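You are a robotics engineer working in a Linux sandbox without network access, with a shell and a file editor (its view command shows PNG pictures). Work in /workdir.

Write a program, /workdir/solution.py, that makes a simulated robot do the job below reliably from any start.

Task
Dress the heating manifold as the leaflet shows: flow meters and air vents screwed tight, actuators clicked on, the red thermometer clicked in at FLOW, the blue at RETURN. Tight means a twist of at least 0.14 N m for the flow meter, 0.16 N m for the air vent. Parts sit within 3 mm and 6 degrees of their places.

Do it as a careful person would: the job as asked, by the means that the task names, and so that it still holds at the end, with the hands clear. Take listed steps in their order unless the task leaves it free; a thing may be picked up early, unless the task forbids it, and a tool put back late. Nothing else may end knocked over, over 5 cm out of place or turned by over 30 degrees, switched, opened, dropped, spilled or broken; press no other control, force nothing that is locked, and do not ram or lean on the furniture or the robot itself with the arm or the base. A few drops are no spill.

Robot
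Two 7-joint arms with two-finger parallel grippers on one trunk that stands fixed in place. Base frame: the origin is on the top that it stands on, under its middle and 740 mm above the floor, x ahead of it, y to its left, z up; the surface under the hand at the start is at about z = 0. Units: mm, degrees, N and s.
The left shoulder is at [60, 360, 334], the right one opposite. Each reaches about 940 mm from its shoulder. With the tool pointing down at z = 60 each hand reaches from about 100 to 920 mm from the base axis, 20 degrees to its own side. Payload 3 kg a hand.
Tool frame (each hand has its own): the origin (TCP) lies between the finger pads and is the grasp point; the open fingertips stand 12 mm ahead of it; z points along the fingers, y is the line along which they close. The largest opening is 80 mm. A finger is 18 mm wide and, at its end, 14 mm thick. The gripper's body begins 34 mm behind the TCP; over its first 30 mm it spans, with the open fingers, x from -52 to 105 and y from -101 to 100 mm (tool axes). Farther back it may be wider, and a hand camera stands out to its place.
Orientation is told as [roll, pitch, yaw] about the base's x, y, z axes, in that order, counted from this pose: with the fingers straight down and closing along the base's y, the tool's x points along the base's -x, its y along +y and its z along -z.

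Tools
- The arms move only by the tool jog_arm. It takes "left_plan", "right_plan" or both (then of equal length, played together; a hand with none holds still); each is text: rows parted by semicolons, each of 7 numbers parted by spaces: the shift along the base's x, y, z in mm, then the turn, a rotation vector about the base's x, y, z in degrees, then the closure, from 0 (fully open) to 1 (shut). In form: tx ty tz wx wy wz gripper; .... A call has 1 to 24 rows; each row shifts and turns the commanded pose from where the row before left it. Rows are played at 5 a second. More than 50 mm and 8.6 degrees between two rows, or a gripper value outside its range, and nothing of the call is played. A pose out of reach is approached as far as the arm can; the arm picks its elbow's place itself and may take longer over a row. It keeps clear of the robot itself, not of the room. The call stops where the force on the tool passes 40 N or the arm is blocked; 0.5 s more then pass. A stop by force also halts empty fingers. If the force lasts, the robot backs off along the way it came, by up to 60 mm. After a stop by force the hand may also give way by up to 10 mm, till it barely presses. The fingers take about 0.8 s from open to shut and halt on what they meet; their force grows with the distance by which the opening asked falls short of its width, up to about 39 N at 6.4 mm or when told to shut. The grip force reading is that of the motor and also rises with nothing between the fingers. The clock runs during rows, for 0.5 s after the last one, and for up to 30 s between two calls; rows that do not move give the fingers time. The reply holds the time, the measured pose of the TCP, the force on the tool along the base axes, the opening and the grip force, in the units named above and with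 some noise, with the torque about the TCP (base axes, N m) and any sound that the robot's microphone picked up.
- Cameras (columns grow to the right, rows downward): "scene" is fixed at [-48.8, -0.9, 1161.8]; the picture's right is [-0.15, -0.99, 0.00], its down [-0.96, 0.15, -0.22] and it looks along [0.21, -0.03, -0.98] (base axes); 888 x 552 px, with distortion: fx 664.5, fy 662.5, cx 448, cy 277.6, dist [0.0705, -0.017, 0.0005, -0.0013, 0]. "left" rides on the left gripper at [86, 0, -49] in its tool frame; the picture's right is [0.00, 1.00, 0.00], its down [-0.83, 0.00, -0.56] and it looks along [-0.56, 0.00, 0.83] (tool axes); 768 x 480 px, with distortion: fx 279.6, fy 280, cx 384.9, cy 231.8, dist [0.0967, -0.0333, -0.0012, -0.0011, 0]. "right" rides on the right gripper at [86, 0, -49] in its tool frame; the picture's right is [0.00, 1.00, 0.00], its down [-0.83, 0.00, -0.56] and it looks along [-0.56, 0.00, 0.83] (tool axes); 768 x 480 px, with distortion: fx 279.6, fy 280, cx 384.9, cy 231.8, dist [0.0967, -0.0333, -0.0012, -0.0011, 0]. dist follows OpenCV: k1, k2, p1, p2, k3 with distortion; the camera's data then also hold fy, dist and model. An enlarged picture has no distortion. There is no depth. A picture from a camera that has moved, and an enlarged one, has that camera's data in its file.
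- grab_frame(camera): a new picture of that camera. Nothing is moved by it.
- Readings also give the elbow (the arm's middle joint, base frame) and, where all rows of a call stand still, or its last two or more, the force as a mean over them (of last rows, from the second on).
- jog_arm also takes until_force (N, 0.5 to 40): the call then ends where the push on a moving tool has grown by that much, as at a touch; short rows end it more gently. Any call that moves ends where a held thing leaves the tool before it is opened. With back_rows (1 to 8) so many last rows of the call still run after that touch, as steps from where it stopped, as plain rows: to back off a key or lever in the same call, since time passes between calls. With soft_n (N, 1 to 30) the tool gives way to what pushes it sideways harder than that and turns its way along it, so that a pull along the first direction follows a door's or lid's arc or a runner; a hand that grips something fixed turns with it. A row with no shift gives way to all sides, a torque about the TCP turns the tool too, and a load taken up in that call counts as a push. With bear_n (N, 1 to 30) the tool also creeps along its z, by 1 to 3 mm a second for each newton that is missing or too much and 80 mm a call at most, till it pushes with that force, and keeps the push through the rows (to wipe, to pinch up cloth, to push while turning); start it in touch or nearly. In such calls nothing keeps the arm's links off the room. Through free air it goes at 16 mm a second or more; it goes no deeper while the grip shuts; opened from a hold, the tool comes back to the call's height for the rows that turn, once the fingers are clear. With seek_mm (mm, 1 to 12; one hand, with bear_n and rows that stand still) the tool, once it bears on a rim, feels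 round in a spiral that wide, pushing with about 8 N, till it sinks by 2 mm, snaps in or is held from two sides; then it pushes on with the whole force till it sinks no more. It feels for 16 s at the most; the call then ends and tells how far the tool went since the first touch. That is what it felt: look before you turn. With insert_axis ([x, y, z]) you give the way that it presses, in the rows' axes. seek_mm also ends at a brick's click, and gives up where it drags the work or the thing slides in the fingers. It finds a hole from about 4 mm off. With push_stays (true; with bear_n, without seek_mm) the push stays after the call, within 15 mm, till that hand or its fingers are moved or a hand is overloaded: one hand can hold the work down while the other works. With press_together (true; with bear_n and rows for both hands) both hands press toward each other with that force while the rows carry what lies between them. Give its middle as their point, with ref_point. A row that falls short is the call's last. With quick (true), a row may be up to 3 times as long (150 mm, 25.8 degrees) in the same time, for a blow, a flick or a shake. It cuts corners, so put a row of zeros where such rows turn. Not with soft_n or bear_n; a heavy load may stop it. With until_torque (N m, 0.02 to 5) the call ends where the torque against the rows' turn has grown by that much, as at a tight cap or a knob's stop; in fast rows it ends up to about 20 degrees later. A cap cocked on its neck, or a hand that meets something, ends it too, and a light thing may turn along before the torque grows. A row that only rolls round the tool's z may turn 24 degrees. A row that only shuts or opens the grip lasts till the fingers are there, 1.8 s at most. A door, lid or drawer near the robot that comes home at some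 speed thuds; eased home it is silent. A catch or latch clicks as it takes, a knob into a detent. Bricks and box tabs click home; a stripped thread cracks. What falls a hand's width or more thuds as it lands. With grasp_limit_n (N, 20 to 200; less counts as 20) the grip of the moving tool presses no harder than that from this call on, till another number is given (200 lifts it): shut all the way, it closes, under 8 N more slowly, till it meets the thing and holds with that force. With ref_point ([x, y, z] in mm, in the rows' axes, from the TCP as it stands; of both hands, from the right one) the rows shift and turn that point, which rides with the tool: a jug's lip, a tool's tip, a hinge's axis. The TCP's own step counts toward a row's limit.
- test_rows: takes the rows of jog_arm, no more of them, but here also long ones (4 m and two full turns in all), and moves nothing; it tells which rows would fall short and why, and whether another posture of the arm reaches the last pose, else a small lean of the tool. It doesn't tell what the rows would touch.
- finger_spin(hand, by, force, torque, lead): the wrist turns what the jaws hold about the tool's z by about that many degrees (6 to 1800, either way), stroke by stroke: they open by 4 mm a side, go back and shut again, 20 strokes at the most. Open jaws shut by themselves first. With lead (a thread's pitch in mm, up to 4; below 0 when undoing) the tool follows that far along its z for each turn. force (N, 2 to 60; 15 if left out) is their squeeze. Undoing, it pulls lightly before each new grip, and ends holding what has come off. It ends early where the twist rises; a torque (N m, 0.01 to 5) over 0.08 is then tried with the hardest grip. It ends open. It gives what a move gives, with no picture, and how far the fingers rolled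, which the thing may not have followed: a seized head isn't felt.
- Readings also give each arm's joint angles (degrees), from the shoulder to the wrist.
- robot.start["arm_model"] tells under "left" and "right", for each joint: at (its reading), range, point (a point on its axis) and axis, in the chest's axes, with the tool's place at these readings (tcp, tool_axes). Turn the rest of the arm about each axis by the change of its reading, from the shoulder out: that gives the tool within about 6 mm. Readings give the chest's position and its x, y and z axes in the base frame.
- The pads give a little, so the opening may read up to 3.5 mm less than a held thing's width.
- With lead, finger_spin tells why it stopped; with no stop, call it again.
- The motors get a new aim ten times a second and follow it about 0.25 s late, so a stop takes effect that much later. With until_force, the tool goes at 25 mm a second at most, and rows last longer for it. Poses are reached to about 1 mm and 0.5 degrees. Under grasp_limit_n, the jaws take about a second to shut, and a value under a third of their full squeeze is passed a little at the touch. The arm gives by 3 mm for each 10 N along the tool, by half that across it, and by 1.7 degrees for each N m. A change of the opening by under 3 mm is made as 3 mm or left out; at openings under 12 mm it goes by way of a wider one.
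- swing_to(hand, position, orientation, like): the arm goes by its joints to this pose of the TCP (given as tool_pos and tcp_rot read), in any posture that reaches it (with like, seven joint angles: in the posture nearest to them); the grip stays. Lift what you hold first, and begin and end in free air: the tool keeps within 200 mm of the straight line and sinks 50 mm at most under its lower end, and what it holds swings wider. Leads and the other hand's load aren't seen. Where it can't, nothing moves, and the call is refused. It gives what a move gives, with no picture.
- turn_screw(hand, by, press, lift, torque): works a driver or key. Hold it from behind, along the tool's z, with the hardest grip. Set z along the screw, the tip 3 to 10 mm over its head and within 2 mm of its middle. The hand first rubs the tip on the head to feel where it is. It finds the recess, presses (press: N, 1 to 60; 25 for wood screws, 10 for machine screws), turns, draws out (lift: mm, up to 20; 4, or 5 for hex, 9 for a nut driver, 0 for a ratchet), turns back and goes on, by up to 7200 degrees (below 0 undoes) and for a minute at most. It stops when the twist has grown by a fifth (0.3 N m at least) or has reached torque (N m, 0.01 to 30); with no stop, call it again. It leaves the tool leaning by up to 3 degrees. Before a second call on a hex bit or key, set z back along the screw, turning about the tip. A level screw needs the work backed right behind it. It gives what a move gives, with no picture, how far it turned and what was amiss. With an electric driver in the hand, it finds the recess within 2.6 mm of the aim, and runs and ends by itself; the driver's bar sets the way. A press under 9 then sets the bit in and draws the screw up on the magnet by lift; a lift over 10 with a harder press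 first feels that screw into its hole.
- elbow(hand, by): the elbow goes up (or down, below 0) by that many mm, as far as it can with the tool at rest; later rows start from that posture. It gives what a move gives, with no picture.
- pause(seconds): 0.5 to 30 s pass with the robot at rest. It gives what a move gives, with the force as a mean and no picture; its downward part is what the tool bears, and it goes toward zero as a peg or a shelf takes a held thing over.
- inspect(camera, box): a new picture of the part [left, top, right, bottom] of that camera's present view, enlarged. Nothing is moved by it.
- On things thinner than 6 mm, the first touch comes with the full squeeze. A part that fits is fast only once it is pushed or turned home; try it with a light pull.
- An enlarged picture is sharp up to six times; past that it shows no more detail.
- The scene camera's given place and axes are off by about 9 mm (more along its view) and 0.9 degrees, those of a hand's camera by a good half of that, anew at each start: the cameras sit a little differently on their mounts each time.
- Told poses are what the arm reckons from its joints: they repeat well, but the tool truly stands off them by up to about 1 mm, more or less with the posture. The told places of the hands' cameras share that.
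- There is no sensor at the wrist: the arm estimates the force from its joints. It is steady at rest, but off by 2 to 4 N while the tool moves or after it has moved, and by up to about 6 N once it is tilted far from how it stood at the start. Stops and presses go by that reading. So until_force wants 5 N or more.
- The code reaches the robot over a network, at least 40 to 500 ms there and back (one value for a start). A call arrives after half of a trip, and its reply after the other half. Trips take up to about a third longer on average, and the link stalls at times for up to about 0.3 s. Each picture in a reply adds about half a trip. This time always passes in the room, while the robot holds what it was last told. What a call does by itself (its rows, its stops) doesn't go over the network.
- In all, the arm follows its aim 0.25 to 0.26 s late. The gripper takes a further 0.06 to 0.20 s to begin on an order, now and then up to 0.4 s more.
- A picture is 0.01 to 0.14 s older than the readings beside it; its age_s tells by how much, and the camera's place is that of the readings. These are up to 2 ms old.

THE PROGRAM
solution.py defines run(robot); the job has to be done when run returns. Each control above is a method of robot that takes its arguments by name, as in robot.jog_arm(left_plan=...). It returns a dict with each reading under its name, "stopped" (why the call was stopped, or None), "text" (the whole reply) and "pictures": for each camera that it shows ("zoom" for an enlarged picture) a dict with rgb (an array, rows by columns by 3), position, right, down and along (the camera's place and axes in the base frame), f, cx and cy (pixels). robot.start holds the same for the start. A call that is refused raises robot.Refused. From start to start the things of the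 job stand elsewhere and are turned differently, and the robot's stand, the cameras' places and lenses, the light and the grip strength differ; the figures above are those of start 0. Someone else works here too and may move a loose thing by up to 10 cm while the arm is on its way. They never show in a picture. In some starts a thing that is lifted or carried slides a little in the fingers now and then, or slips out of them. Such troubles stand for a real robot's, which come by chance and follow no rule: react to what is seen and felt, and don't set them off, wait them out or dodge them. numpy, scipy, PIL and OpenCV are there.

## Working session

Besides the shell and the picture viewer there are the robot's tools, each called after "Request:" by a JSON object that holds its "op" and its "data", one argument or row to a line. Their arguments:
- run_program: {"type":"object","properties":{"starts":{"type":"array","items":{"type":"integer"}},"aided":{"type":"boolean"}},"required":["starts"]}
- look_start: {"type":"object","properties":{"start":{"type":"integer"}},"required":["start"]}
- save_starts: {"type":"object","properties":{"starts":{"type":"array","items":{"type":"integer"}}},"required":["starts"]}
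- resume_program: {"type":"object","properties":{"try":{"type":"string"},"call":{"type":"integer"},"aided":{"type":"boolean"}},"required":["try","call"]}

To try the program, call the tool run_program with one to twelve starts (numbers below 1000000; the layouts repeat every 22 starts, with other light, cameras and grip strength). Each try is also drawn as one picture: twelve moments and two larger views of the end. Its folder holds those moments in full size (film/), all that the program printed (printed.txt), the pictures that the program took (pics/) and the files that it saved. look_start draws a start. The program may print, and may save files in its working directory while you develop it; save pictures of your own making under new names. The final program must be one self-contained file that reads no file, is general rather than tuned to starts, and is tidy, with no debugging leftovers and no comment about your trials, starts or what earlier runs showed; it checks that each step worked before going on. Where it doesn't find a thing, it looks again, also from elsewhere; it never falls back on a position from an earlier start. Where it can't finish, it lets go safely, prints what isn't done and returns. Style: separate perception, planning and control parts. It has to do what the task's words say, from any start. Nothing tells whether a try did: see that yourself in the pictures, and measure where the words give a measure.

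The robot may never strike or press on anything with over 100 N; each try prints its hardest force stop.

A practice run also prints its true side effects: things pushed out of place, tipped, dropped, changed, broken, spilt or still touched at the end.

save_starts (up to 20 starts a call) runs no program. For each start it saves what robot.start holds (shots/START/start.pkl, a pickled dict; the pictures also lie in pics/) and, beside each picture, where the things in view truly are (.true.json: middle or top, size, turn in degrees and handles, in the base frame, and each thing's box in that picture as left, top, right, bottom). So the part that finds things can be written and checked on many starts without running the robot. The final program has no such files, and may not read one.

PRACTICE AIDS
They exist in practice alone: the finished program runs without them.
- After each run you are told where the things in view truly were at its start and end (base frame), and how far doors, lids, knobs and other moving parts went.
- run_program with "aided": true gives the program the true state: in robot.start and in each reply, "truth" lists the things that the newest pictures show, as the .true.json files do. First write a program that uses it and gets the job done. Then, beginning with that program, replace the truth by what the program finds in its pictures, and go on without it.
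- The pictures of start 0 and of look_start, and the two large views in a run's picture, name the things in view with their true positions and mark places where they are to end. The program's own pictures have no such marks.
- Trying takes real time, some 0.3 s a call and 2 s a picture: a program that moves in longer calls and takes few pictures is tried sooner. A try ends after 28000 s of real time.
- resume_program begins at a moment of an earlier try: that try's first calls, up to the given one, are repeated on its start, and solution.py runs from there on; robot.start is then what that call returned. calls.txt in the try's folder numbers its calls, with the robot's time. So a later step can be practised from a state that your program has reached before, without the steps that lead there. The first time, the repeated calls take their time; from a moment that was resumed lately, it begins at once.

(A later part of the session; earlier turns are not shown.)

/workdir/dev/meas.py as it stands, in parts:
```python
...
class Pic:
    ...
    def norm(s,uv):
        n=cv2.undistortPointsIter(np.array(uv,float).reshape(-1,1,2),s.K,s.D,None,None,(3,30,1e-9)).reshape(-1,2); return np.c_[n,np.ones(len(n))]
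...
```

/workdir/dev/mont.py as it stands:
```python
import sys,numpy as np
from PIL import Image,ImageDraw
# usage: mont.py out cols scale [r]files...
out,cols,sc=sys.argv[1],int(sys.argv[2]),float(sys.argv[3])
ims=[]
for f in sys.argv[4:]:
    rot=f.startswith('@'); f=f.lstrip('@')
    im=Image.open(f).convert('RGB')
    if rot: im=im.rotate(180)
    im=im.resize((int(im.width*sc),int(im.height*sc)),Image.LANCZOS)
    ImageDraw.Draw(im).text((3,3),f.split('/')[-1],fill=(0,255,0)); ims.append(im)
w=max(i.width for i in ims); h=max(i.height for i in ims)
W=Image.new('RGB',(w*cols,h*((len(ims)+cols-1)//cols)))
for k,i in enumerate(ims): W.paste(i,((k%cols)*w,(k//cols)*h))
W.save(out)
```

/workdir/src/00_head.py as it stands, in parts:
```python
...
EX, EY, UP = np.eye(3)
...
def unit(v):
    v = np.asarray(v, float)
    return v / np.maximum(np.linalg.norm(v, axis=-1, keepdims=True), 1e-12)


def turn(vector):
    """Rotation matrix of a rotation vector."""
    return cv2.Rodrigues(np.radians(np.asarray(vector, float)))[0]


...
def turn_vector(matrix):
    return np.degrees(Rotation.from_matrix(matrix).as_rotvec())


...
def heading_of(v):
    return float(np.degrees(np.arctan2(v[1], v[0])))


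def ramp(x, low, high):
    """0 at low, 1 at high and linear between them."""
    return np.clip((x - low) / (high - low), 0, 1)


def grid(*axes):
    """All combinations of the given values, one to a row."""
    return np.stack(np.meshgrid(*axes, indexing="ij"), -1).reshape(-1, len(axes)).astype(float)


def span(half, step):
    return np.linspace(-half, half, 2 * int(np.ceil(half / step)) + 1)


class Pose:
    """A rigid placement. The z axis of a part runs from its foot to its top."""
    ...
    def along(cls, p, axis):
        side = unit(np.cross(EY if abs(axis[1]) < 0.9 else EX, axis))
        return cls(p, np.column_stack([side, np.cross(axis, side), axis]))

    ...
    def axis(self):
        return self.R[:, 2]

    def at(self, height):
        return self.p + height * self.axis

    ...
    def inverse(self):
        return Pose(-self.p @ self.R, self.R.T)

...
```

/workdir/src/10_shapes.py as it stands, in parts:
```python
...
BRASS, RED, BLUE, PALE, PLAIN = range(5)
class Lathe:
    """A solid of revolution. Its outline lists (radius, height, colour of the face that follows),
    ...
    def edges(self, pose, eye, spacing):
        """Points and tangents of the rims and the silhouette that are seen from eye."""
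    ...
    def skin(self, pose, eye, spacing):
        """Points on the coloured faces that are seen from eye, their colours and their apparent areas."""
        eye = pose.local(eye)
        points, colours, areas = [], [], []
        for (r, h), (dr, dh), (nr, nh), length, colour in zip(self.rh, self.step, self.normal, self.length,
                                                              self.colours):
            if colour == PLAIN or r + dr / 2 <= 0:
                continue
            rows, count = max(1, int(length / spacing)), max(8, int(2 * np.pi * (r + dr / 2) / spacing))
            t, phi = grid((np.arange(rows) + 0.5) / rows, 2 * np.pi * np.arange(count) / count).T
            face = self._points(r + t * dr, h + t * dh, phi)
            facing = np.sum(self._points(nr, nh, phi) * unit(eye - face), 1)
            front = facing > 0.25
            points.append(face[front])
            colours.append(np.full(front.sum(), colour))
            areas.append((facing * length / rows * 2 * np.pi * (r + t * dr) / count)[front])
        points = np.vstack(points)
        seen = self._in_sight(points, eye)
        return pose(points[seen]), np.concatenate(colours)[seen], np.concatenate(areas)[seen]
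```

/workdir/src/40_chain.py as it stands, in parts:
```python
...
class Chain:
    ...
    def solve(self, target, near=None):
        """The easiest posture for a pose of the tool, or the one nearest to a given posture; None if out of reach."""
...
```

```bash
cd /workdir; ls runs | tail -3; d=$(ls -d runs/*_start5 | tail -1); ls $d/pics | grep png | tr '\n' ' '; python3 dev/mont.py v/m.png 3 0.56 $(ls $d/pics/*left.png $d/pics/*right.png | grep -v 000_ | sed 's/^/@/') $(ls $d/pics/*scene.png | tail -1)
```

```text
018_start0
018_start3
018_start5
000_left.png 000_right.png 000_scene.png 006_left.png 009_left.png 013_left.png 016_left.png 017_zoom.png 
```

View /workdir/v/m.png

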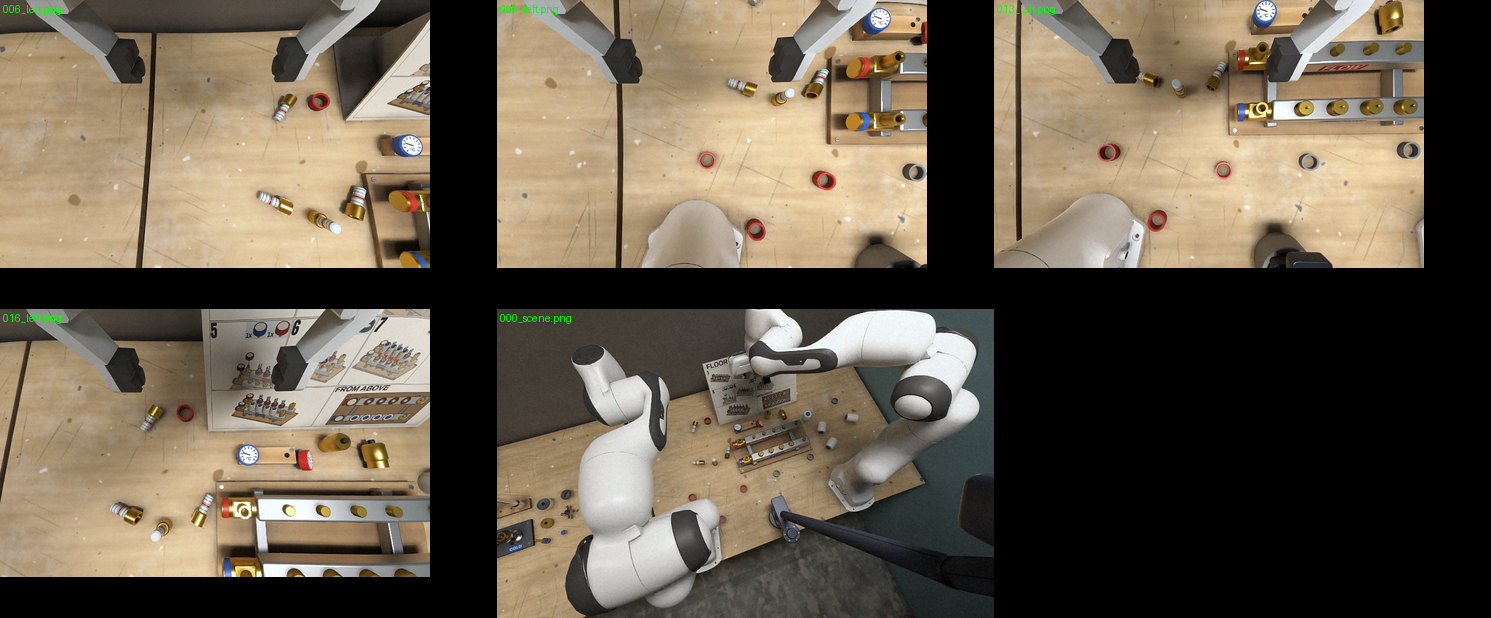

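```bash
cd /workdir && sed -n 1,40p dev/meas.py | cut -c1-220; cat runs/018_start5/pics/017_zoom.json; cat runs/018_start5/pics/016_left.json; grep -n "outline\|def \|stud\|valve" dev/fit_manifold.py | cut -c1-260 | head
```

```text
import numpy as np, cv2, json, glob, os
from PIL import Image
from scipy.optimize import least_squares
from scipy.spatial.transform import Rotation as Rot
class Pic:
    def __init__(s,f):
        s.name=os.path.basename(f); s.rgb=np.array(Image.open(f).convert('RGB')); j=json.load(open(f[:-4]+'.json')); s.j=j
        s.c0=np.array(j['position'],float); A=np.array([j['right'],j['down'],j['along']]).T
        u,_,vt=np.linalg.svd(A); s.A0=u@vt
        s.K=np.array([[j['f'],0,j['cx']],[0,j.get('fy',j['f']),j['cy']],[0,0,1.]]); s.D=np.array(j.get('dist',[0]*5),float); s.set(np.zeros(6))
    def set(s,d): s.c=s.c0+s.A0@d[:3]; s.A=s.A0@Rot.from_rotvec(np.radians(d[3:])).as_matrix()
    def norm(s,uv):
        n=cv2.undistortPointsIter(np.array(uv,float).reshape(-1,1,2),s.K,s.D,None,None,(3,30,1e-9)).reshape(-1,2); return np.c_[n,np.ones(len(n))]
    def rays(s,uv):
        r=s.norm(uv)@s.A.T; return r/np.linalg.norm(r,axis=1)[:,None]
    def proj(s,P):
        q=(np.array(P,float).reshape(-1,3)-s.c)@s.A; a,b=q[:,0]/q[:,2],q[:,1]/q[:,2]
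        k1,k2,p1,p2,_=s.D; r2=a*a+b*b;k=1+k1*r2+k2*r2*r2
        return np.c_[s.K[0,0]*(a*k+2*p1*a*b+p2*(r2+2*a*a))+s.K[0,2],s.K[1,1]*(b*k+p1*(r2+2*b*b)+2*p2*a*b)+s.K[1,2]]
    def onz(s,uv,z):
        r=s.rays(uv); return s.c+r*((z-s.c[2])/r[:,2])[:,None]
def calib(pics):
    sift=cv2.SIFT_create(contrastThreshold=0.015); F=[]
    for p in pics:
        k,d=sift.detectAndCompute(cv2.cvtColor(p.rgb,cv2.COLOR_RGB2GRAY),None); F.append((np.array([x.pt for x in k])-0.25,d))
    M=[]; bf=cv2.BFMatcher()
    for i in range(len(pics)):
        for j in range(i):
            if np.linalg.norm(pics[i].c-pics[j].c)<30 or F[i][1] is None or F[j][1] is None or len(F[j][1])<2: continue
            m=[(a.queryIdx,a.trainIdx) for a,b in bf.knnMatch(F[i][1],F[j][1],2) if a.distance<.7*b.distance]
            if m: m=np.array(m); M.append((i,j,pics[i].norm(F[i][0][m[:,0]]),pics[j].norm(F[j][0][m[:,1]])))
    def res(d,pts=False):
        for p in pics: p.set(d)
        o=[];X=[]
        for i,j,a,b in M:
            ra=a@pics[i].A.T; rb=b@pics[j].A.T; n=np.cross(ra,rb); nn=np.linalg.norm(n,axis=1); t=pics[j].c-pics[i].c
            o.append(n@t/nn); X.append(pics[i].c+ra*(np.einsum('ij,ij->i',np.cross(t,rb),n)/nn**2)[:,None])
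        return (np.concatenate(o),np.vstack(X)) if pts else np.concatenate(o)
    d=np.zeros(6); r,X=res(d,True)
    keep=(abs(r)<8)&(X[:,2]>-15)&(X[:,2]<np.maximum(110,X[:,0]-480))&(X[:,0]>0)&(X[:,0]<800)&(abs(X[:,1])<600)
{"position": [429.9, 101.3, 330.8], "right": [0.0045, 1.0, -0.0003], "down": [0.9853, -0.0044, 0.1704], "along": [0.1704, -0.001, -0.9853], "f": 563.6, "cx": 384.9, "cy": 3.5, "age_s": 0.029}{"position": [429.9, 101.3, 330.8], "right": [0.0044, 1.0, -0.0003], "down": [0.9853, -0.0044, 0.1704], "along": [0.1704, -0.0011, -0.9853], "f": 279.6, "cx": 384.9, "cy": 231.8, "fy": 280.0, "dist": [0.0967, -0.0333, -0.0012, -0.0011, 0], "model": "radial", "age_s": 0.046}7:def make(x):
```

```bash
cd /workdir && cat >> src/00_head.py <<'E'
class Solid:
    """A box, or a cylinder round its z axis, given by its middle and its half sizes."""

    def __init__(self, pose, half, cylinder=False):
        self.pose, self.half, self.cylinder = pose, np.array(half, float), cylinder

    @classmethod
    def box(cls, x, y, z):
        low, high = np.transpose([x, y, z])
        return cls(Pose((low + high) / 2), (high - low) / 2)

    @classmethod
    def rod(cls, a, b, radius):
        a, b = np.array(a, float), np.array(b, float)
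        return cls(Pose.along((a + b) / 2, unit(b - a)), [radius, radius, np.linalg.norm(b - a) / 2], True)

    def moved(self, pose):
        return Solid(pose * self.pose, self.half, self.cylinder)

    def distance(self, points):
        """How far each point lies outside; negative inside."""
        x, y, z = np.abs(self.pose.local(points)).T
        if self.cylinder:
            over = np.array([np.hypot(x, y) - self.half[0], z - self.half[2]])
        else:
            over = np.array([x, y, z]) - self.half[:, None]
        return np.sqrt(np.sum(np.maximum(over, 0) ** 2, 0)) + np.minimum(over.max(0), 0)

    def surface(self, spacing):
        points = grid(*(span(half, spacing) for half in self.half))
        scale = np.abs(points) / self.half
        if self.cylinder:
            points[:, :2] = unit(points[:, :2]) * self.half[0] * scale[:, :2].max(1, keepdims=True)
        return self.pose(points[scale.max(1) > 0.999])

    def first_hit(self, origin, rays):
        """How far along each ray the solid begins; infinite where the ray misses it."""
        start, rays = self.pose.local(origin), rays @ self.pose.R + 1e-9
        ends = (np.array([-self.half, self.half])[:, None] - start) / rays
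        enter, leave = ends.min(0), ends.max(0)
        if self.cylinder:
            flat = np.sum(rays[:, :2] ** 2, 1)
            middle = -(rays[:, :2] @ start[:2]) / flat
            chord = middle ** 2 + (self.half[0] ** 2 - start[:2] @ start[:2]) / flat
            chord = np.sign(chord) * np.sqrt(np.abs(chord))
            enter[:, :2], leave[:, :2] = (middle - chord)[:, None], (middle + chord)[:, None]
        enter, leave = enter.max(1), leave.min(1)
        return np.where((enter < leave) & (leave > 0), enter, np.inf)


E
python3 - <<'E'
s=open('/workdir/src/10_shapes.py').read()
s=s.replace('''        return pose(points[seen]), np.concatenate(colours)[seen], np.concatenate(areas)[seen]
''','''        return pose(points[seen]), np.concatenate(colours)[seen], np.concatenate(areas)[seen]


class Kind(Lathe):
    """One sort of part. Besides standing on its foot it may lie with its axis at the given tilt."""

    def __init__(self, name, count, outline, hull, lying=None):
        super().__init__(outline)
        self.name, self.count, self.lying = name, count, lying
        self.solids = [Solid.rod(low * UP, high * UP, radius) for radius, low, high in hull]

    def resting(self, place, axis=UP):
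        """The pose on the table with the middle of the part over a place."""
        foot = np.array([*place[:2], 0.0]) - axis * self.height / 2
        foot[2] = np.max(self.rh @ [np.hypot(*axis[:2]), -axis[2]])
        return Pose.along(foot, axis)

    def middle(self, pose):
        return pose.at(self.height / 2)


def thermometer(name, colour):
    return Kind(name, 1, [(0, 0, PLAIN), (4, 0, PLAIN), (4, 18, PLAIN), (20, 18, colour), (20, 30.5, colour),
                          (18.5, 32, colour), (16.5, 32, PALE), (0, 32, PLAIN)],
                hull=[(4, 0, 18), (20, 18, 32)], lying=48.4)


METER = Kind("flow meter", 4, [(0, 12, PLAIN), (8.5, 12, PLAIN), (8.5, 0, BRASS), (12, 0, BRASS), (12, 20, BRASS),
                               (10, 22, BRASS), (8, 22, PALE), (8, 34.7, PLAIN), (8, 38, PALE), (8, 54, PALE),
                               (6, 56, PALE), (0, 56, PLAIN)],
             hull=[(12, 0, 22), (8, 22, 56)], lying=96.7)
VENT = Kind("air vent", 2, [(0, 12, PLAIN), (9, 12, PLAIN), (9, 0, BRASS), (13.5, 0, BRASS), (13.5, 14, BRASS),
                            (16, 17, BRASS), (16, 42, BRASS), (13, 46, BRASS), (5, 46, PLAIN), (5, 54, PLAIN),
                            (0, 54, PLAIN)],
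            hull=[(16, 0, 46), (5, 46, 54)], lying=90.0)
COLLAR = Kind("locking collar", 4, [(12.6, 0, PLAIN), (17, 0, RED), (17, 16, RED), (13.8, 16, RED), (12.6, 14.8, RED)],
              hull=[(17, 0, 16)])
RING = Kind("adapter ring", 4, [(12.4, 0, PLAIN), (16.5, 0, PALE), (16.5, 11, PALE), (13.4, 11, PALE),
                                (12.4, 10, PALE)],
            hull=[(16.5, 0, 11)])
ACTUATOR = Kind("actuator", 4, [(0, 19, PLAIN), (17, 19, PLAIN), (17, 1.5, PLAIN), (18.5, 0, PALE), (20.5, 0, PALE),
                                (20.5, 46, PALE), (17.5, 50, PALE), (10, 50, BLUE), (10, 53, BLUE), (0, 53, PLAIN)],
                hull=[(20.5, 0, 50), (10, 50, 53)], lying=90.0)
RED_DIAL, BLUE_DIAL = thermometer("red thermometer", RED), thermometer("blue thermometer", BLUE)
KINDS = (METER, VENT, COLLAR, RED_DIAL, BLUE_DIAL, RING, ACTUATOR)


def stud(radius, height, chamfer):
    return Lathe([(0, 0, PLAIN), (radius, 0, BRASS), (radius, height - chamfer, BRASS),
                  (radius - chamfer, height, BRASS), (0, height, PLAIN)])


class Manifold:
    """The manifold and what stands with it, in a frame on the table under the first RETURN valve."""

    BAR, FLOW, RETURN = 66.5, 90.0, 0.0
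    CIRCUITS, VENT_END, WELL_END = (0.0, -50.0, -100.0, -150.0), -215.0, 69.0
    METER_STUD, VENT_STUD, VALVE = stud(7.75, 10.4, 1), stud(8.5, 10.4, 1), stud(12, 12.5, 1.5)
    WELL = Lathe([(4.4, 0, PLAIN), (9, 0, BRASS), (9, 19.6, BRASS), (5.85, 19.6, PLAIN), (4.4, 18.2, PLAIN)])
    MIDDLE = np.array([45.0, -70.0, BAR])

    def __init__(self, pose):
        self.pose = pose

    def on_bar(self, bar, y, height=0.0):
        return self.pose * Pose([bar, y, self.BAR + height])

    @property
    def fittings(self):
        """The turned brass fittings on the bars, each with its pose."""
        rows = [(self.METER_STUD, self.FLOW, y) for y in self.CIRCUITS]
        rows += [(self.VALVE, self.RETURN, y) for y in self.CIRCUITS]
        for bar in (self.FLOW, self.RETURN):
            rows += [(self.VENT_STUD, bar, self.VENT_END), (self.WELL, bar, self.WELL_END)]
        return [(shape, self.on_bar(bar, y)) for shape, bar, y in rows]

    @cached_property
    def solids(self):
        """Board, bars, ball valves, the thermometers' rack and the leaflet's stand."""
        own = [Solid.box((-41, 131), (-255, 110), (-50, 10)), Solid.box((164, 194), (-42, 62), (-50, 24))]
        for bar in (self.FLOW, self.RETURN):
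            own += [Solid.box((bar - 16, bar + 16), (-233, 101), (10, self.BAR)),
                    Solid.box((bar - 19, bar + 19), (40, 101), (10, self.BAR - 2))]
        own.append(Solid.box((0, 312), (-259, 171), (-90, 0)).moved(Pose([233, 0, 0], turn(-60 * EY))))
        return [solid.moved(self.pose) for solid in own]


# The gripper in its tool frame, and the robot's own stand in the base frame.
HAND_CAMERA = Pose([86, 0, -49], np.column_stack([EY, unit([-0.827, 0, -0.562]), unit([-0.562, 0, 0.827])]))
HAND = [Solid.box((-21, 21), (-101, 101), (-108, -34)), Solid.box((-52, -21), (-23, 23), (-82, -45)),
        Solid.box((-13, 13), (-13, 13), (-25, 2)).moved(HAND_CAMERA),
        Solid.box((21, 87), (-13, 13), (-108, -64)), Solid.rod([0, 0, -108], [0, 0, -210], 50)]
STAND = [Solid.rod([0, 0, -50], [0, 0, 60], 48), Solid.box((-60, 65), (-24, 24), (60, 130)),
         *(Solid.box((-90, 135), (y - 95, y + 95), (-50, 14)) for y in (360, -360)),
         *(Solid.rod([60, y, 0], [60, y, 400], 80) for y in (360, -360))]


def fingers(opening):
    half = opening / 2
    return [Solid.box((-x, x), sorted((side * half, side * (half + thick))), z)
            for side in (1, -1) for x, thick, z in ((9, 15, (-6, 12)), (10, 21, (-20, -6)), (11, 27, (-34, -20)))]

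''')
open('/workdir/src/10_shapes.py','w').write(s)
E
cat > src/20_view.py <<'E'

# ======================================================================================
# Perception
# ======================================================================================


class Camera:
    """What is learnt about a hand camera: its error on the mount and the colour that the table has for it."""

    def __init__(self):
        self.error = Pose(np.zeros(3))
        self.table = None


class View:
    """One picture, the camera's place and the known solids that may hide things in it."""

    def __init__(self, picture, camera, screens=()):
        self.rgb, self.camera, self.screens = picture["rgb"], camera, list(screens)
        axes = np.transpose([picture["right"], picture["down"], picture["along"]])
        self.told = Pose(picture["position"], Rotation.from_matrix(axes).as_matrix())
        self.focal = np.array([picture["f"], picture.get("fy", picture["f"])])
        self.centre = np.array([picture["cx"], picture["cy"]])
        self.lens = np.array(picture.get("dist", np.zeros(5)), float)
        self.size = np.array(self.rgb.shape[1::-1])
        self.smoothed = {}

    @property
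    def pose(self):
        return self.told * self.camera.error

    def image(self, local):
        """Pixels of points that are given in the camera's frame."""
        depth = np.maximum(local[..., 2], 1.0)
        x, y = local[..., 0] / depth, local[..., 1] / depth
        k1, k2, p1, p2, k3 = self.lens
        r2 = np.minimum(x * x + y * y, 2.6)
        gain = 1 + r2 * (k1 + r2 * (k2 + r2 * k3))
        bent = [x * gain + 2 * p1 * x * y + p2 * (r2 + 2 * x * x), y * gain + 2 * p2 * x * y + p1 * (r2 + 2 * y * y)]
        return np.stack(bent, -1) * self.focal + self.centre

    def rays(self, pixels):
        matrix = np.array([[self.focal[0], 0, self.centre[0]], [0, self.focal[1], self.centre[1]], [0, 0, 1]])
        flat = cv2.undistortPoints(np.reshape(pixels, (-1, 1, 2)).astype(float), matrix, self.lens)[:, 0]
        return np.c_[flat, np.ones(len(flat))] @ self.pose.R.T

    def on_level(self, pixels, z):
        rays = self.rays(pixels)
        return self.pose.p + rays * ((z - self.pose.p[2]) / np.minimum(rays[:, 2:], -1e-6))

    def scale(self, point):
        """Pixels to the millimetre at a point."""
        return self.focal[0] / max(self.pose.local(point)[2], 1.0)

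    @cached_property
    def depth(self):
        """How far the sight is free, at every fourth pixel."""
        columns, rows = (np.arange(2, size, 4) for size in self.size)
        rays, free = self.rays(grid(rows, columns)[:, ::-1]), np.full(len(rows) * len(columns), 1e4)
        for solid in self.screens:
            free = np.minimum(free, solid.first_hit(self.pose.p, rays))
        return cv2.erode(free.reshape(len(rows), -1).astype(np.float32), np.ones((3, 3)))

    def look(self, points):
        """The pixels of points, and whether each is in sight."""
        local = self.pose.local(points)
        pixels = self.image(local)
        cell = np.clip(pixels, 0, self.size - 1).astype(int) // 4
        inside = np.all((pixels > 5) & (pixels < self.size - 6), -1) & (local[..., 2] > 20)
        return pixels, inside & (local[..., 2] < self.depth[cell[..., 1], cell[..., 0]] + 6)

    def tones(self, blur):
        """Logarithms of brightness, of red over green and of green over blue."""
        blur = round(max(blur, 0.6) * 2) / 2
        if blur not in self.smoothed:
            mix = np.array([[0.2, 0.4, 0.1], [1, -1, 0], [0, 1, -1]], np.float32)
            self.smoothed[blur] = cv2.GaussianBlur(np.log(self.rgb + np.float32(12)) @ mix.T, (0, 0), blur)
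        return self.smoothed[blur]

    @cached_property
    def colours(self):
        """For each pixel, how much it looks like BRASS, RED, BLUE and PALE; the table is the reference."""
        red, yellow = np.moveaxis(self.tones(1)[..., 1:] - self.camera.table, -1, 0)
        is_red, is_blue = ramp(red - 0.3 * yellow, 0.2, 0.45), ramp(red + yellow, -0.8, -1.15)
        is_brass = ramp(yellow, 0.12, 0.35) * (1 - is_red)
        is_pale = ramp(red + yellow, -0.1, -0.25) * (1 - is_blue) * (1 - is_red)
        return np.dstack([is_brass, is_red, is_blue, is_pale]).astype(np.float32)


def sample(image, pixels):
    flat = pixels.reshape(-1, pixels.shape[-2], 2).astype(np.float32)
    values = cv2.remap(image, flat, None, cv2.INTER_LINEAR, borderMode=cv2.BORDER_REPLICATE)
    return values.reshape(*pixels.shape[:-1], -1)


def learn_table(camera, views):
    """Most of the ground in front of the robot is bare table."""
    ground = grid(np.arange(150, 600, 10), np.arange(-550, 550, 10), [0])
    tones = []
    for view in views:
        pixels, seen = view.look(ground)
        tones.append(sample(view.tones(1), pixels)[seen, 1:])
    camera.table = np.median(np.vstack(tones), 0)


def across(view, points, tangents):
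    """Unit vectors in the picture at right angles to an outline."""
    ahead, here = (view.image(view.pose.local(p)) for p in (points + 0.1 * tangents, points))
    return unit(ahead - here)[:, ::-1] * [1, -1]


def match_edges(view, shape, pose, reach):
    """Pairs points of a shape's outline with the nearest clear edges in the picture."""
    scale = view.scale(pose.at(shape.height / 2))
    points, tangents = shape.edges(pose, view.pose.p, max(1.0, 1.5 / scale))
    pixels, seen = view.look(points)
    if seen.sum() < 10:
        return None
    points, pixels, normals = points[seen], pixels[seen], across(view, points[seen], tangents[seen])
    reach = max(reach * scale, 1.0)
    steps = np.arange(-np.ceil(2 * reach) - 2, np.ceil(2 * reach) + 3) / 2
    line = pixels[:, None] + normals[:, None] * steps[:, None]
    beside = normals[:, None, ::-1] * [1, -1] * max(0.4 * scale, 0.7)
    tones = view.tones(min(0.4 * scale, 1.5))
    profile = sum(sample(tones, line + side * beside) for side in (-1, 0, 1)) / 3
    slope = np.linalg.norm(profile[:, 2:] - profile[:, :-2], axis=2)
    before, here, after, steps = slope[:, :-2], slope[:, 1:-1], slope[:, 2:], steps[2:-2]
    merit = np.minimum(here, 0.3) * ((here > before) & (here >= after)) * np.exp(-(steps / reach) ** 2)
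    best = np.arange(len(points)), merit.argmax(1)
    bend = np.minimum(before[best] - 2 * here[best] + after[best], -1e-9)
    found = pixels + normals * (steps[best[1]] + 0.25 * (before[best] - after[best]) / bend)[:, None]
    clear = merit[best] > 0.012
    return pose.local(points[clear]), normals[clear], found[clear], reach


def fit(arrange, spreads, reaches):
    """Finds the numbers with which outlines lie best on the edges in their pictures.

    arrange(numbers) lists (view, shape, pose); the numbers start at zero and are expected within spreads."""
    spreads, numbers = np.array(spreads, float), np.zeros(len(spreads))
    for reach in reaches:
        matches = [match_edges(*sighting, reach) for sighting in arrange(numbers)]

        def misses(trial):
            rows = [np.zeros(0)]
            for (view, _, pose), match in zip(arrange(trial), matches):
                if match:
                    points, normals, found, pixels = match
                    rows.append(np.sum((view.image(view.pose.local(pose(points))) - found) * normals, 1) / pixels)
            return np.concatenate(rows) * 2.5

        miss = misses(numbers)
        slopes = np.column_stack([(misses(numbers + step) - miss) / 0.01 for step in np.diag(spreads) * 0.01])
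        change = np.zeros(len(spreads))
        for _ in range(4):
            weighted = slopes.T / (1 + (miss + slopes @ change) ** 2) / 10
            change = -np.linalg.solve(weighted @ slopes + np.eye(len(change)), weighted @ miss + numbers / spreads)
        numbers = numbers + change * spreads
    return numbers


def flat_pose(x, y, heading):
    return Pose([x, y, 0], turn(heading * UP))


def find_manifold(views):
    """Slides the pattern of brass fittings and bare steel over the pictures."""
    plain = Manifold(Pose(-Manifold.MIDDLE * [1, 1, 0]))
    brass = np.array([pose.at(shape.height / 2) for shape, pose in plain.fittings])
    steel = plain.pose(grid([plain.RETURN, plain.FLOW], [25, -25, -75, -125, -185], [plain.BAR]))
    xs, ys = np.arange(0, 720, 3.0), np.arange(-600, 600, 3.0)
    maps = []
    for colour, level in ((BRASS, brass[0, 2]), (PALE, plain.BAR)):
        looks = [(view, *view.look(grid(xs, ys, [level]).reshape(len(xs), -1, 3))) for view in views]
        total = sum(sample(view.colours, pixels)[..., colour] * seen for view, pixels, seen in looks)
        maps.append(cv2.GaussianBlur(total / (sum(seen for *_, seen in looks) + 0.1), (0, 0), 1.5).astype(np.float32))
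    best = (0.0, None)
    for heading in np.arange(-180, 180, 3):
        score = 1.0
        for image, points in zip(maps, (brass, steel)):
            shifts = np.round(flat_pose(0, 0, heading)(points)[:, :2] / 3).astype(int)
            score = score * sum(np.roll(image, -shift, (0, 1)) for shift in shifts) / len(shifts)
        i, j = np.unravel_index(score.argmax(), score.shape)
        if score[i, j] > best[0]:
            best = (score[i, j], flat_pose(xs[i], ys[j], heading) * plain.pose)
    return (Manifold(best[1]), best[0]) if best[0] > 0.1 else (None, best[0])


def align_view(view, manifold):
    """The shift of the manifold over the table with which its fittings look most like brass in one view."""
    shifts = grid(span(18, 1.5), span(18, 1.5), [0])
    score = np.zeros(len(shifts))
    for shape, pose in manifold.fittings:
        points, _, areas = shape.skin(pose, view.pose.p, 4.0)
        pixels, seen = view.look(points + shifts[:, None])
        score += (sample(view.colours, pixels)[..., BRASS] * seen) @ areas
    return shifts[score.argmax()]


def calibrate(views, manifold):
    """Finds the manifold's exact pose together with the errors of the cameras' mounts."""
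    cameras = list(dict.fromkeys(view.camera for view in views))
    start = [camera.error for camera in cameras]

    def arrange(numbers):
        for camera, error, own in zip(cameras, start, numbers[3:].reshape(-1, 6)):
            camera.error = error * Pose(own[:3], turn(own[3:]))
        return Manifold(manifold.pose * flat_pose(*numbers[:3]))

    spreads = np.array([10, 10, 3] + [6, 6, 6, 0.7, 0.7, 0.7] * len(cameras))
    targets = [np.array([pose.p for _, pose in manifold.fittings]) + align_view(view, manifold) for view in views]
    targets = [unit(view.pose.local(points)) for view, points in zip(views, targets)]

    def misses(numbers):
        points = np.array([pose.p for _, pose in arrange(numbers).fittings])
        rows = [(unit(view.pose.local(points)) - target).ravel() * 100 for view, target in zip(views, targets)]
        return np.concatenate([*rows, numbers / spreads])

    rough = least_squares(misses, np.zeros(len(spreads)), loss="soft_l1").x

    def sightings(numbers):
        fittings = arrange(rough + numbers).fittings
        return [(view, shape, pose) for view in views for shape, pose in fittings]

    return arrange(rough + fit(sightings, spreads, (3, 2.5, 2, 1.5, 1, 0.7, 0.5)))


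E
cat > dev/off.py <<'E'
"""offline helpers"""
import glob,json,os,pickle,time,sys
from PIL import Image
exec(''.join(open(f).read() for f in sorted(glob.glob('/workdir/src/[0-8]*.py'))))
np.set_printoptions(precision=2,suppress=True,linewidth=170)
def pic(f):
    j=json.load(open(f[:-4]+'.json')); j['rgb']=np.array(Image.open(f).convert('RGB')); return j
def load(f,cam,screens=(),opening=80):
    v=View(pic(f),cam); tool=v.told*HAND_CAMERA.inverse(); v.name=os.path.basename(f)
    v.screens=[s.moved(tool) for s in fingers(opening)+HAND[:1]]+STAND+list(screens); return v
def draw(v,bodies,solids=(),gamma=.8,up=1):
    im=(255*(v.rgb/255.)**gamma).astype('u1'); im=cv2.resize(im,None,fx=up,fy=up,interpolation=cv2.INTER_CUBIC)
    def dots(P,col):
        px,seen=v.look(P)
        for u in (px[seen]+.5)*up-.5: cv2.circle(im,(int(u[0]*16),int(u[1]*16)),10,col,-1,cv2.LINE_AA,4)
    for shape,pose in bodies: dots(shape.edges(pose,v.pose.p,max(1,3/up/v.scale(pose.p)))[0],(0,255,0))
    for s in solids:
        P=s.surface(4); L=np.abs(s.pose.local(P))/s.half
        dots(P[(((L>.999).sum(1)>=2) if not s.cylinder else (L[:,2]>.999)&(np.hypot(L[:,0],L[:,1])>.99))&(P[:,2]>-1)],(255,0,255))
    return im
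def mont(ims,cols,scale=1,out='/workdir/v/m.png',rot=True):
    ims=[cv2.resize(i[::-1,::-1] if rot else i,None,fx=scale,fy=scale,interpolation=cv2.INTER_AREA) for i in ims]; h=max(i.shape[0] for i in ims); w=max(i.shape[1] for i in ims)
    M=np.zeros((h*-(-len(ims)//cols),w*cols,3),'u1')
    for k,i in enumerate(ims): M[k//cols*h:k//cols*h+i.shape[0],k%cols*w:k%cols*w+i.shape[1]]=i
    Image.fromarray(M).save(out)
E
cat > /tmp/t.py <<'E'
exec(open('/workdir/dev/off.py').read())
ims=[]
for d in ('018_start0','018_start3','018_start5','006_start1','009_start2'):
    cam=Camera(); V=[load(f,cam) for f in sorted(glob.glob(f'runs/{d}/pics/*_left.png'))[1:]]
    learn_table(cam,V); t=time.time(); m,s=find_manifold(V); print(d,len(V),cam.table,s,m.pose.p,heading_of(m.pose.R[:,0]),round(time.time()-t,1))
    V=[v for v in V if v.look(np.array([p.p for _,p in m.fittings]))[1].sum()>5]
    t=time.time(); m=calibrate(V,m); print('   ',len(V),m.pose.p,heading_of(m.pose.R[:,0]),cam.error.p,turn_vector(cam.error.R),round(time.time()-t,1))
    ims.append(draw(V[-1],m.fittings,m.solids+STAND))
ims.append((V[-1].colours@np.array([[255,200,0],[255,0,0],[0,0,255],[150,150,150]])).clip(0,255).astype('u1'))
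mont(ims,2,.95)
E
python3 /tmp/t.py
```

```text
018_start0 4 [0.17 0.21] 0.5187582 [288. -26.   0.] 0.0 0.2
    1 [288.13 -23.53   0.  ] 0.04760504592693069 [-0.88 -0.04  0.75] [-0.02  0.21  0.02] 0.1
018_start3 4 [0.27 0.26] 0.7008734 [285. 136.   0.] 0.0 0.2
    3 [289.19 135.83   0.  ] -0.004696595405932425 [ 0.08  3.1  -2.33] [-0.18 -0.03  0.19] 0.4
018_start5 4 [0.13 0.22] 0.53300595 [ 378. -163.    0.] -180.0 0.2
    1 [ 378.6  -159.93    0.  ] 179.93300079615787 [-1.07 -0.2  -3.58] [0.41 0.2  0.05] 0.1
006_start1 6 [0.22 0.28] 0.7051795 [237. -62.   0.] 0.0 0.2
    5 [235.16 -64.11   0.  ] 0.012505631831822697 [-1.59  1.43 -8.39] [0.26 0.05 0.02] 0.6
009_start2 6 [0.24 0.32] 0.73458934 [288. -68.   0.] 0.0 0.2
    3 [285.61 -66.06   0.  ] 0.6791825434426136 [-3.   -0.32  3.41] [-0.11 -0.16 -0.22] 0.4
```

View /workdir/v/m.png

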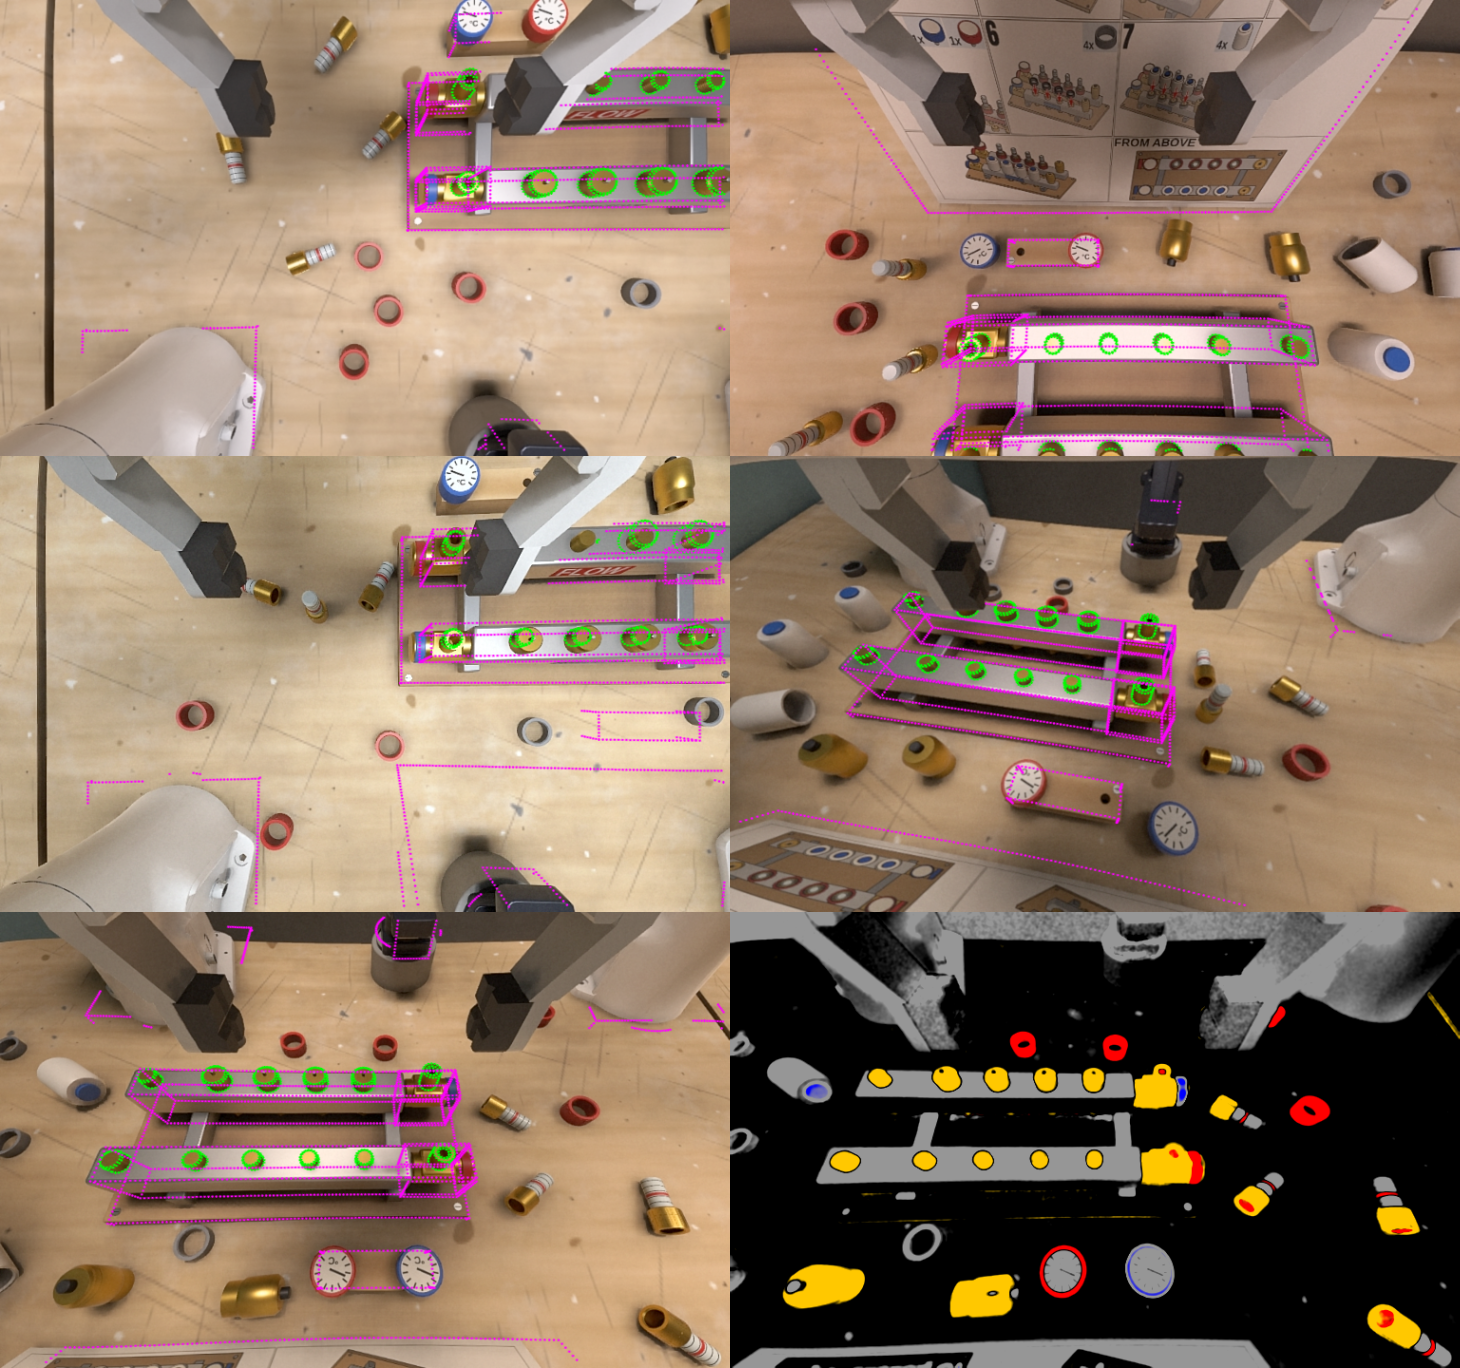

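```bash
cd /workdir && sed -i 's/for heading in np.arange(-180, 180, 3):/for heading in span(60, 3):/; s/ramp(red + yellow, -0.8, -1.15)/ramp(red + yellow, -0.7, -0.95)/' src/20_view.py && cat > /tmp/t.py <<'E'
exec(open('/workdir/dev/off.py').read())
ims=[];out=[]
for n in range(22):
    cam=Camera(); v=View(pic(f'shots/{n}/pics/000_scene.png'),cam); learn_table(cam,[v]); m,s=find_manifold([v])
    out.append((n,round(float(s),1),m and m.pose.p[:2].round().astype(int).tolist(),m and round(heading_of(m.pose.R[:,0]))))
    if n in (1,3,7,10,14,16) and m:
        S=[Solid.box((-400,439),(-665,1000),(-1,0)).moved(m.pose)]+m.solids
        ims.append(draw(v,[],S))
print(out); mont(ims,3,.56,rot=False)
E
ls shots/0/pics | head -3; python3 /tmp/t.py
```

```text
000_left.json
000_left.png
000_left.true.json
[(0, 0.6, [285, -11], 0), (1, 0.5, [249, -68], 0), (2, 0.6, [267, -62], 0), (3, 0.5, [264, 169], 0), (4, 0.6, [288, -68], 0), (5, 0.6, [282, 22], 0), (6, 0.7, [270, -56], 0), (7, 0.7, [273, -50], 0), (8, 0.6, [252, 34], 0), (9, 0.7, [285, -77], 0), (10, 0.6, [297, 133], 0), (11, 0.7, [270, 148], 0), (12, 0.6, [300, -89], 0), (13, 0.6, [297, -59], 0), (14, 0.7, [273, -65], 0), (15, 0.6, [267, 40], 0), (16, 0.6, [297, 16], 0), (17, 0.6, [306, -56], 0), (18, 0.6, [306, 37], 0), (19, 0.6, [288, 28], 0), (20, 0.6, [270, -104], 0), (21, 0.7, [261, -50], 0)]
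```

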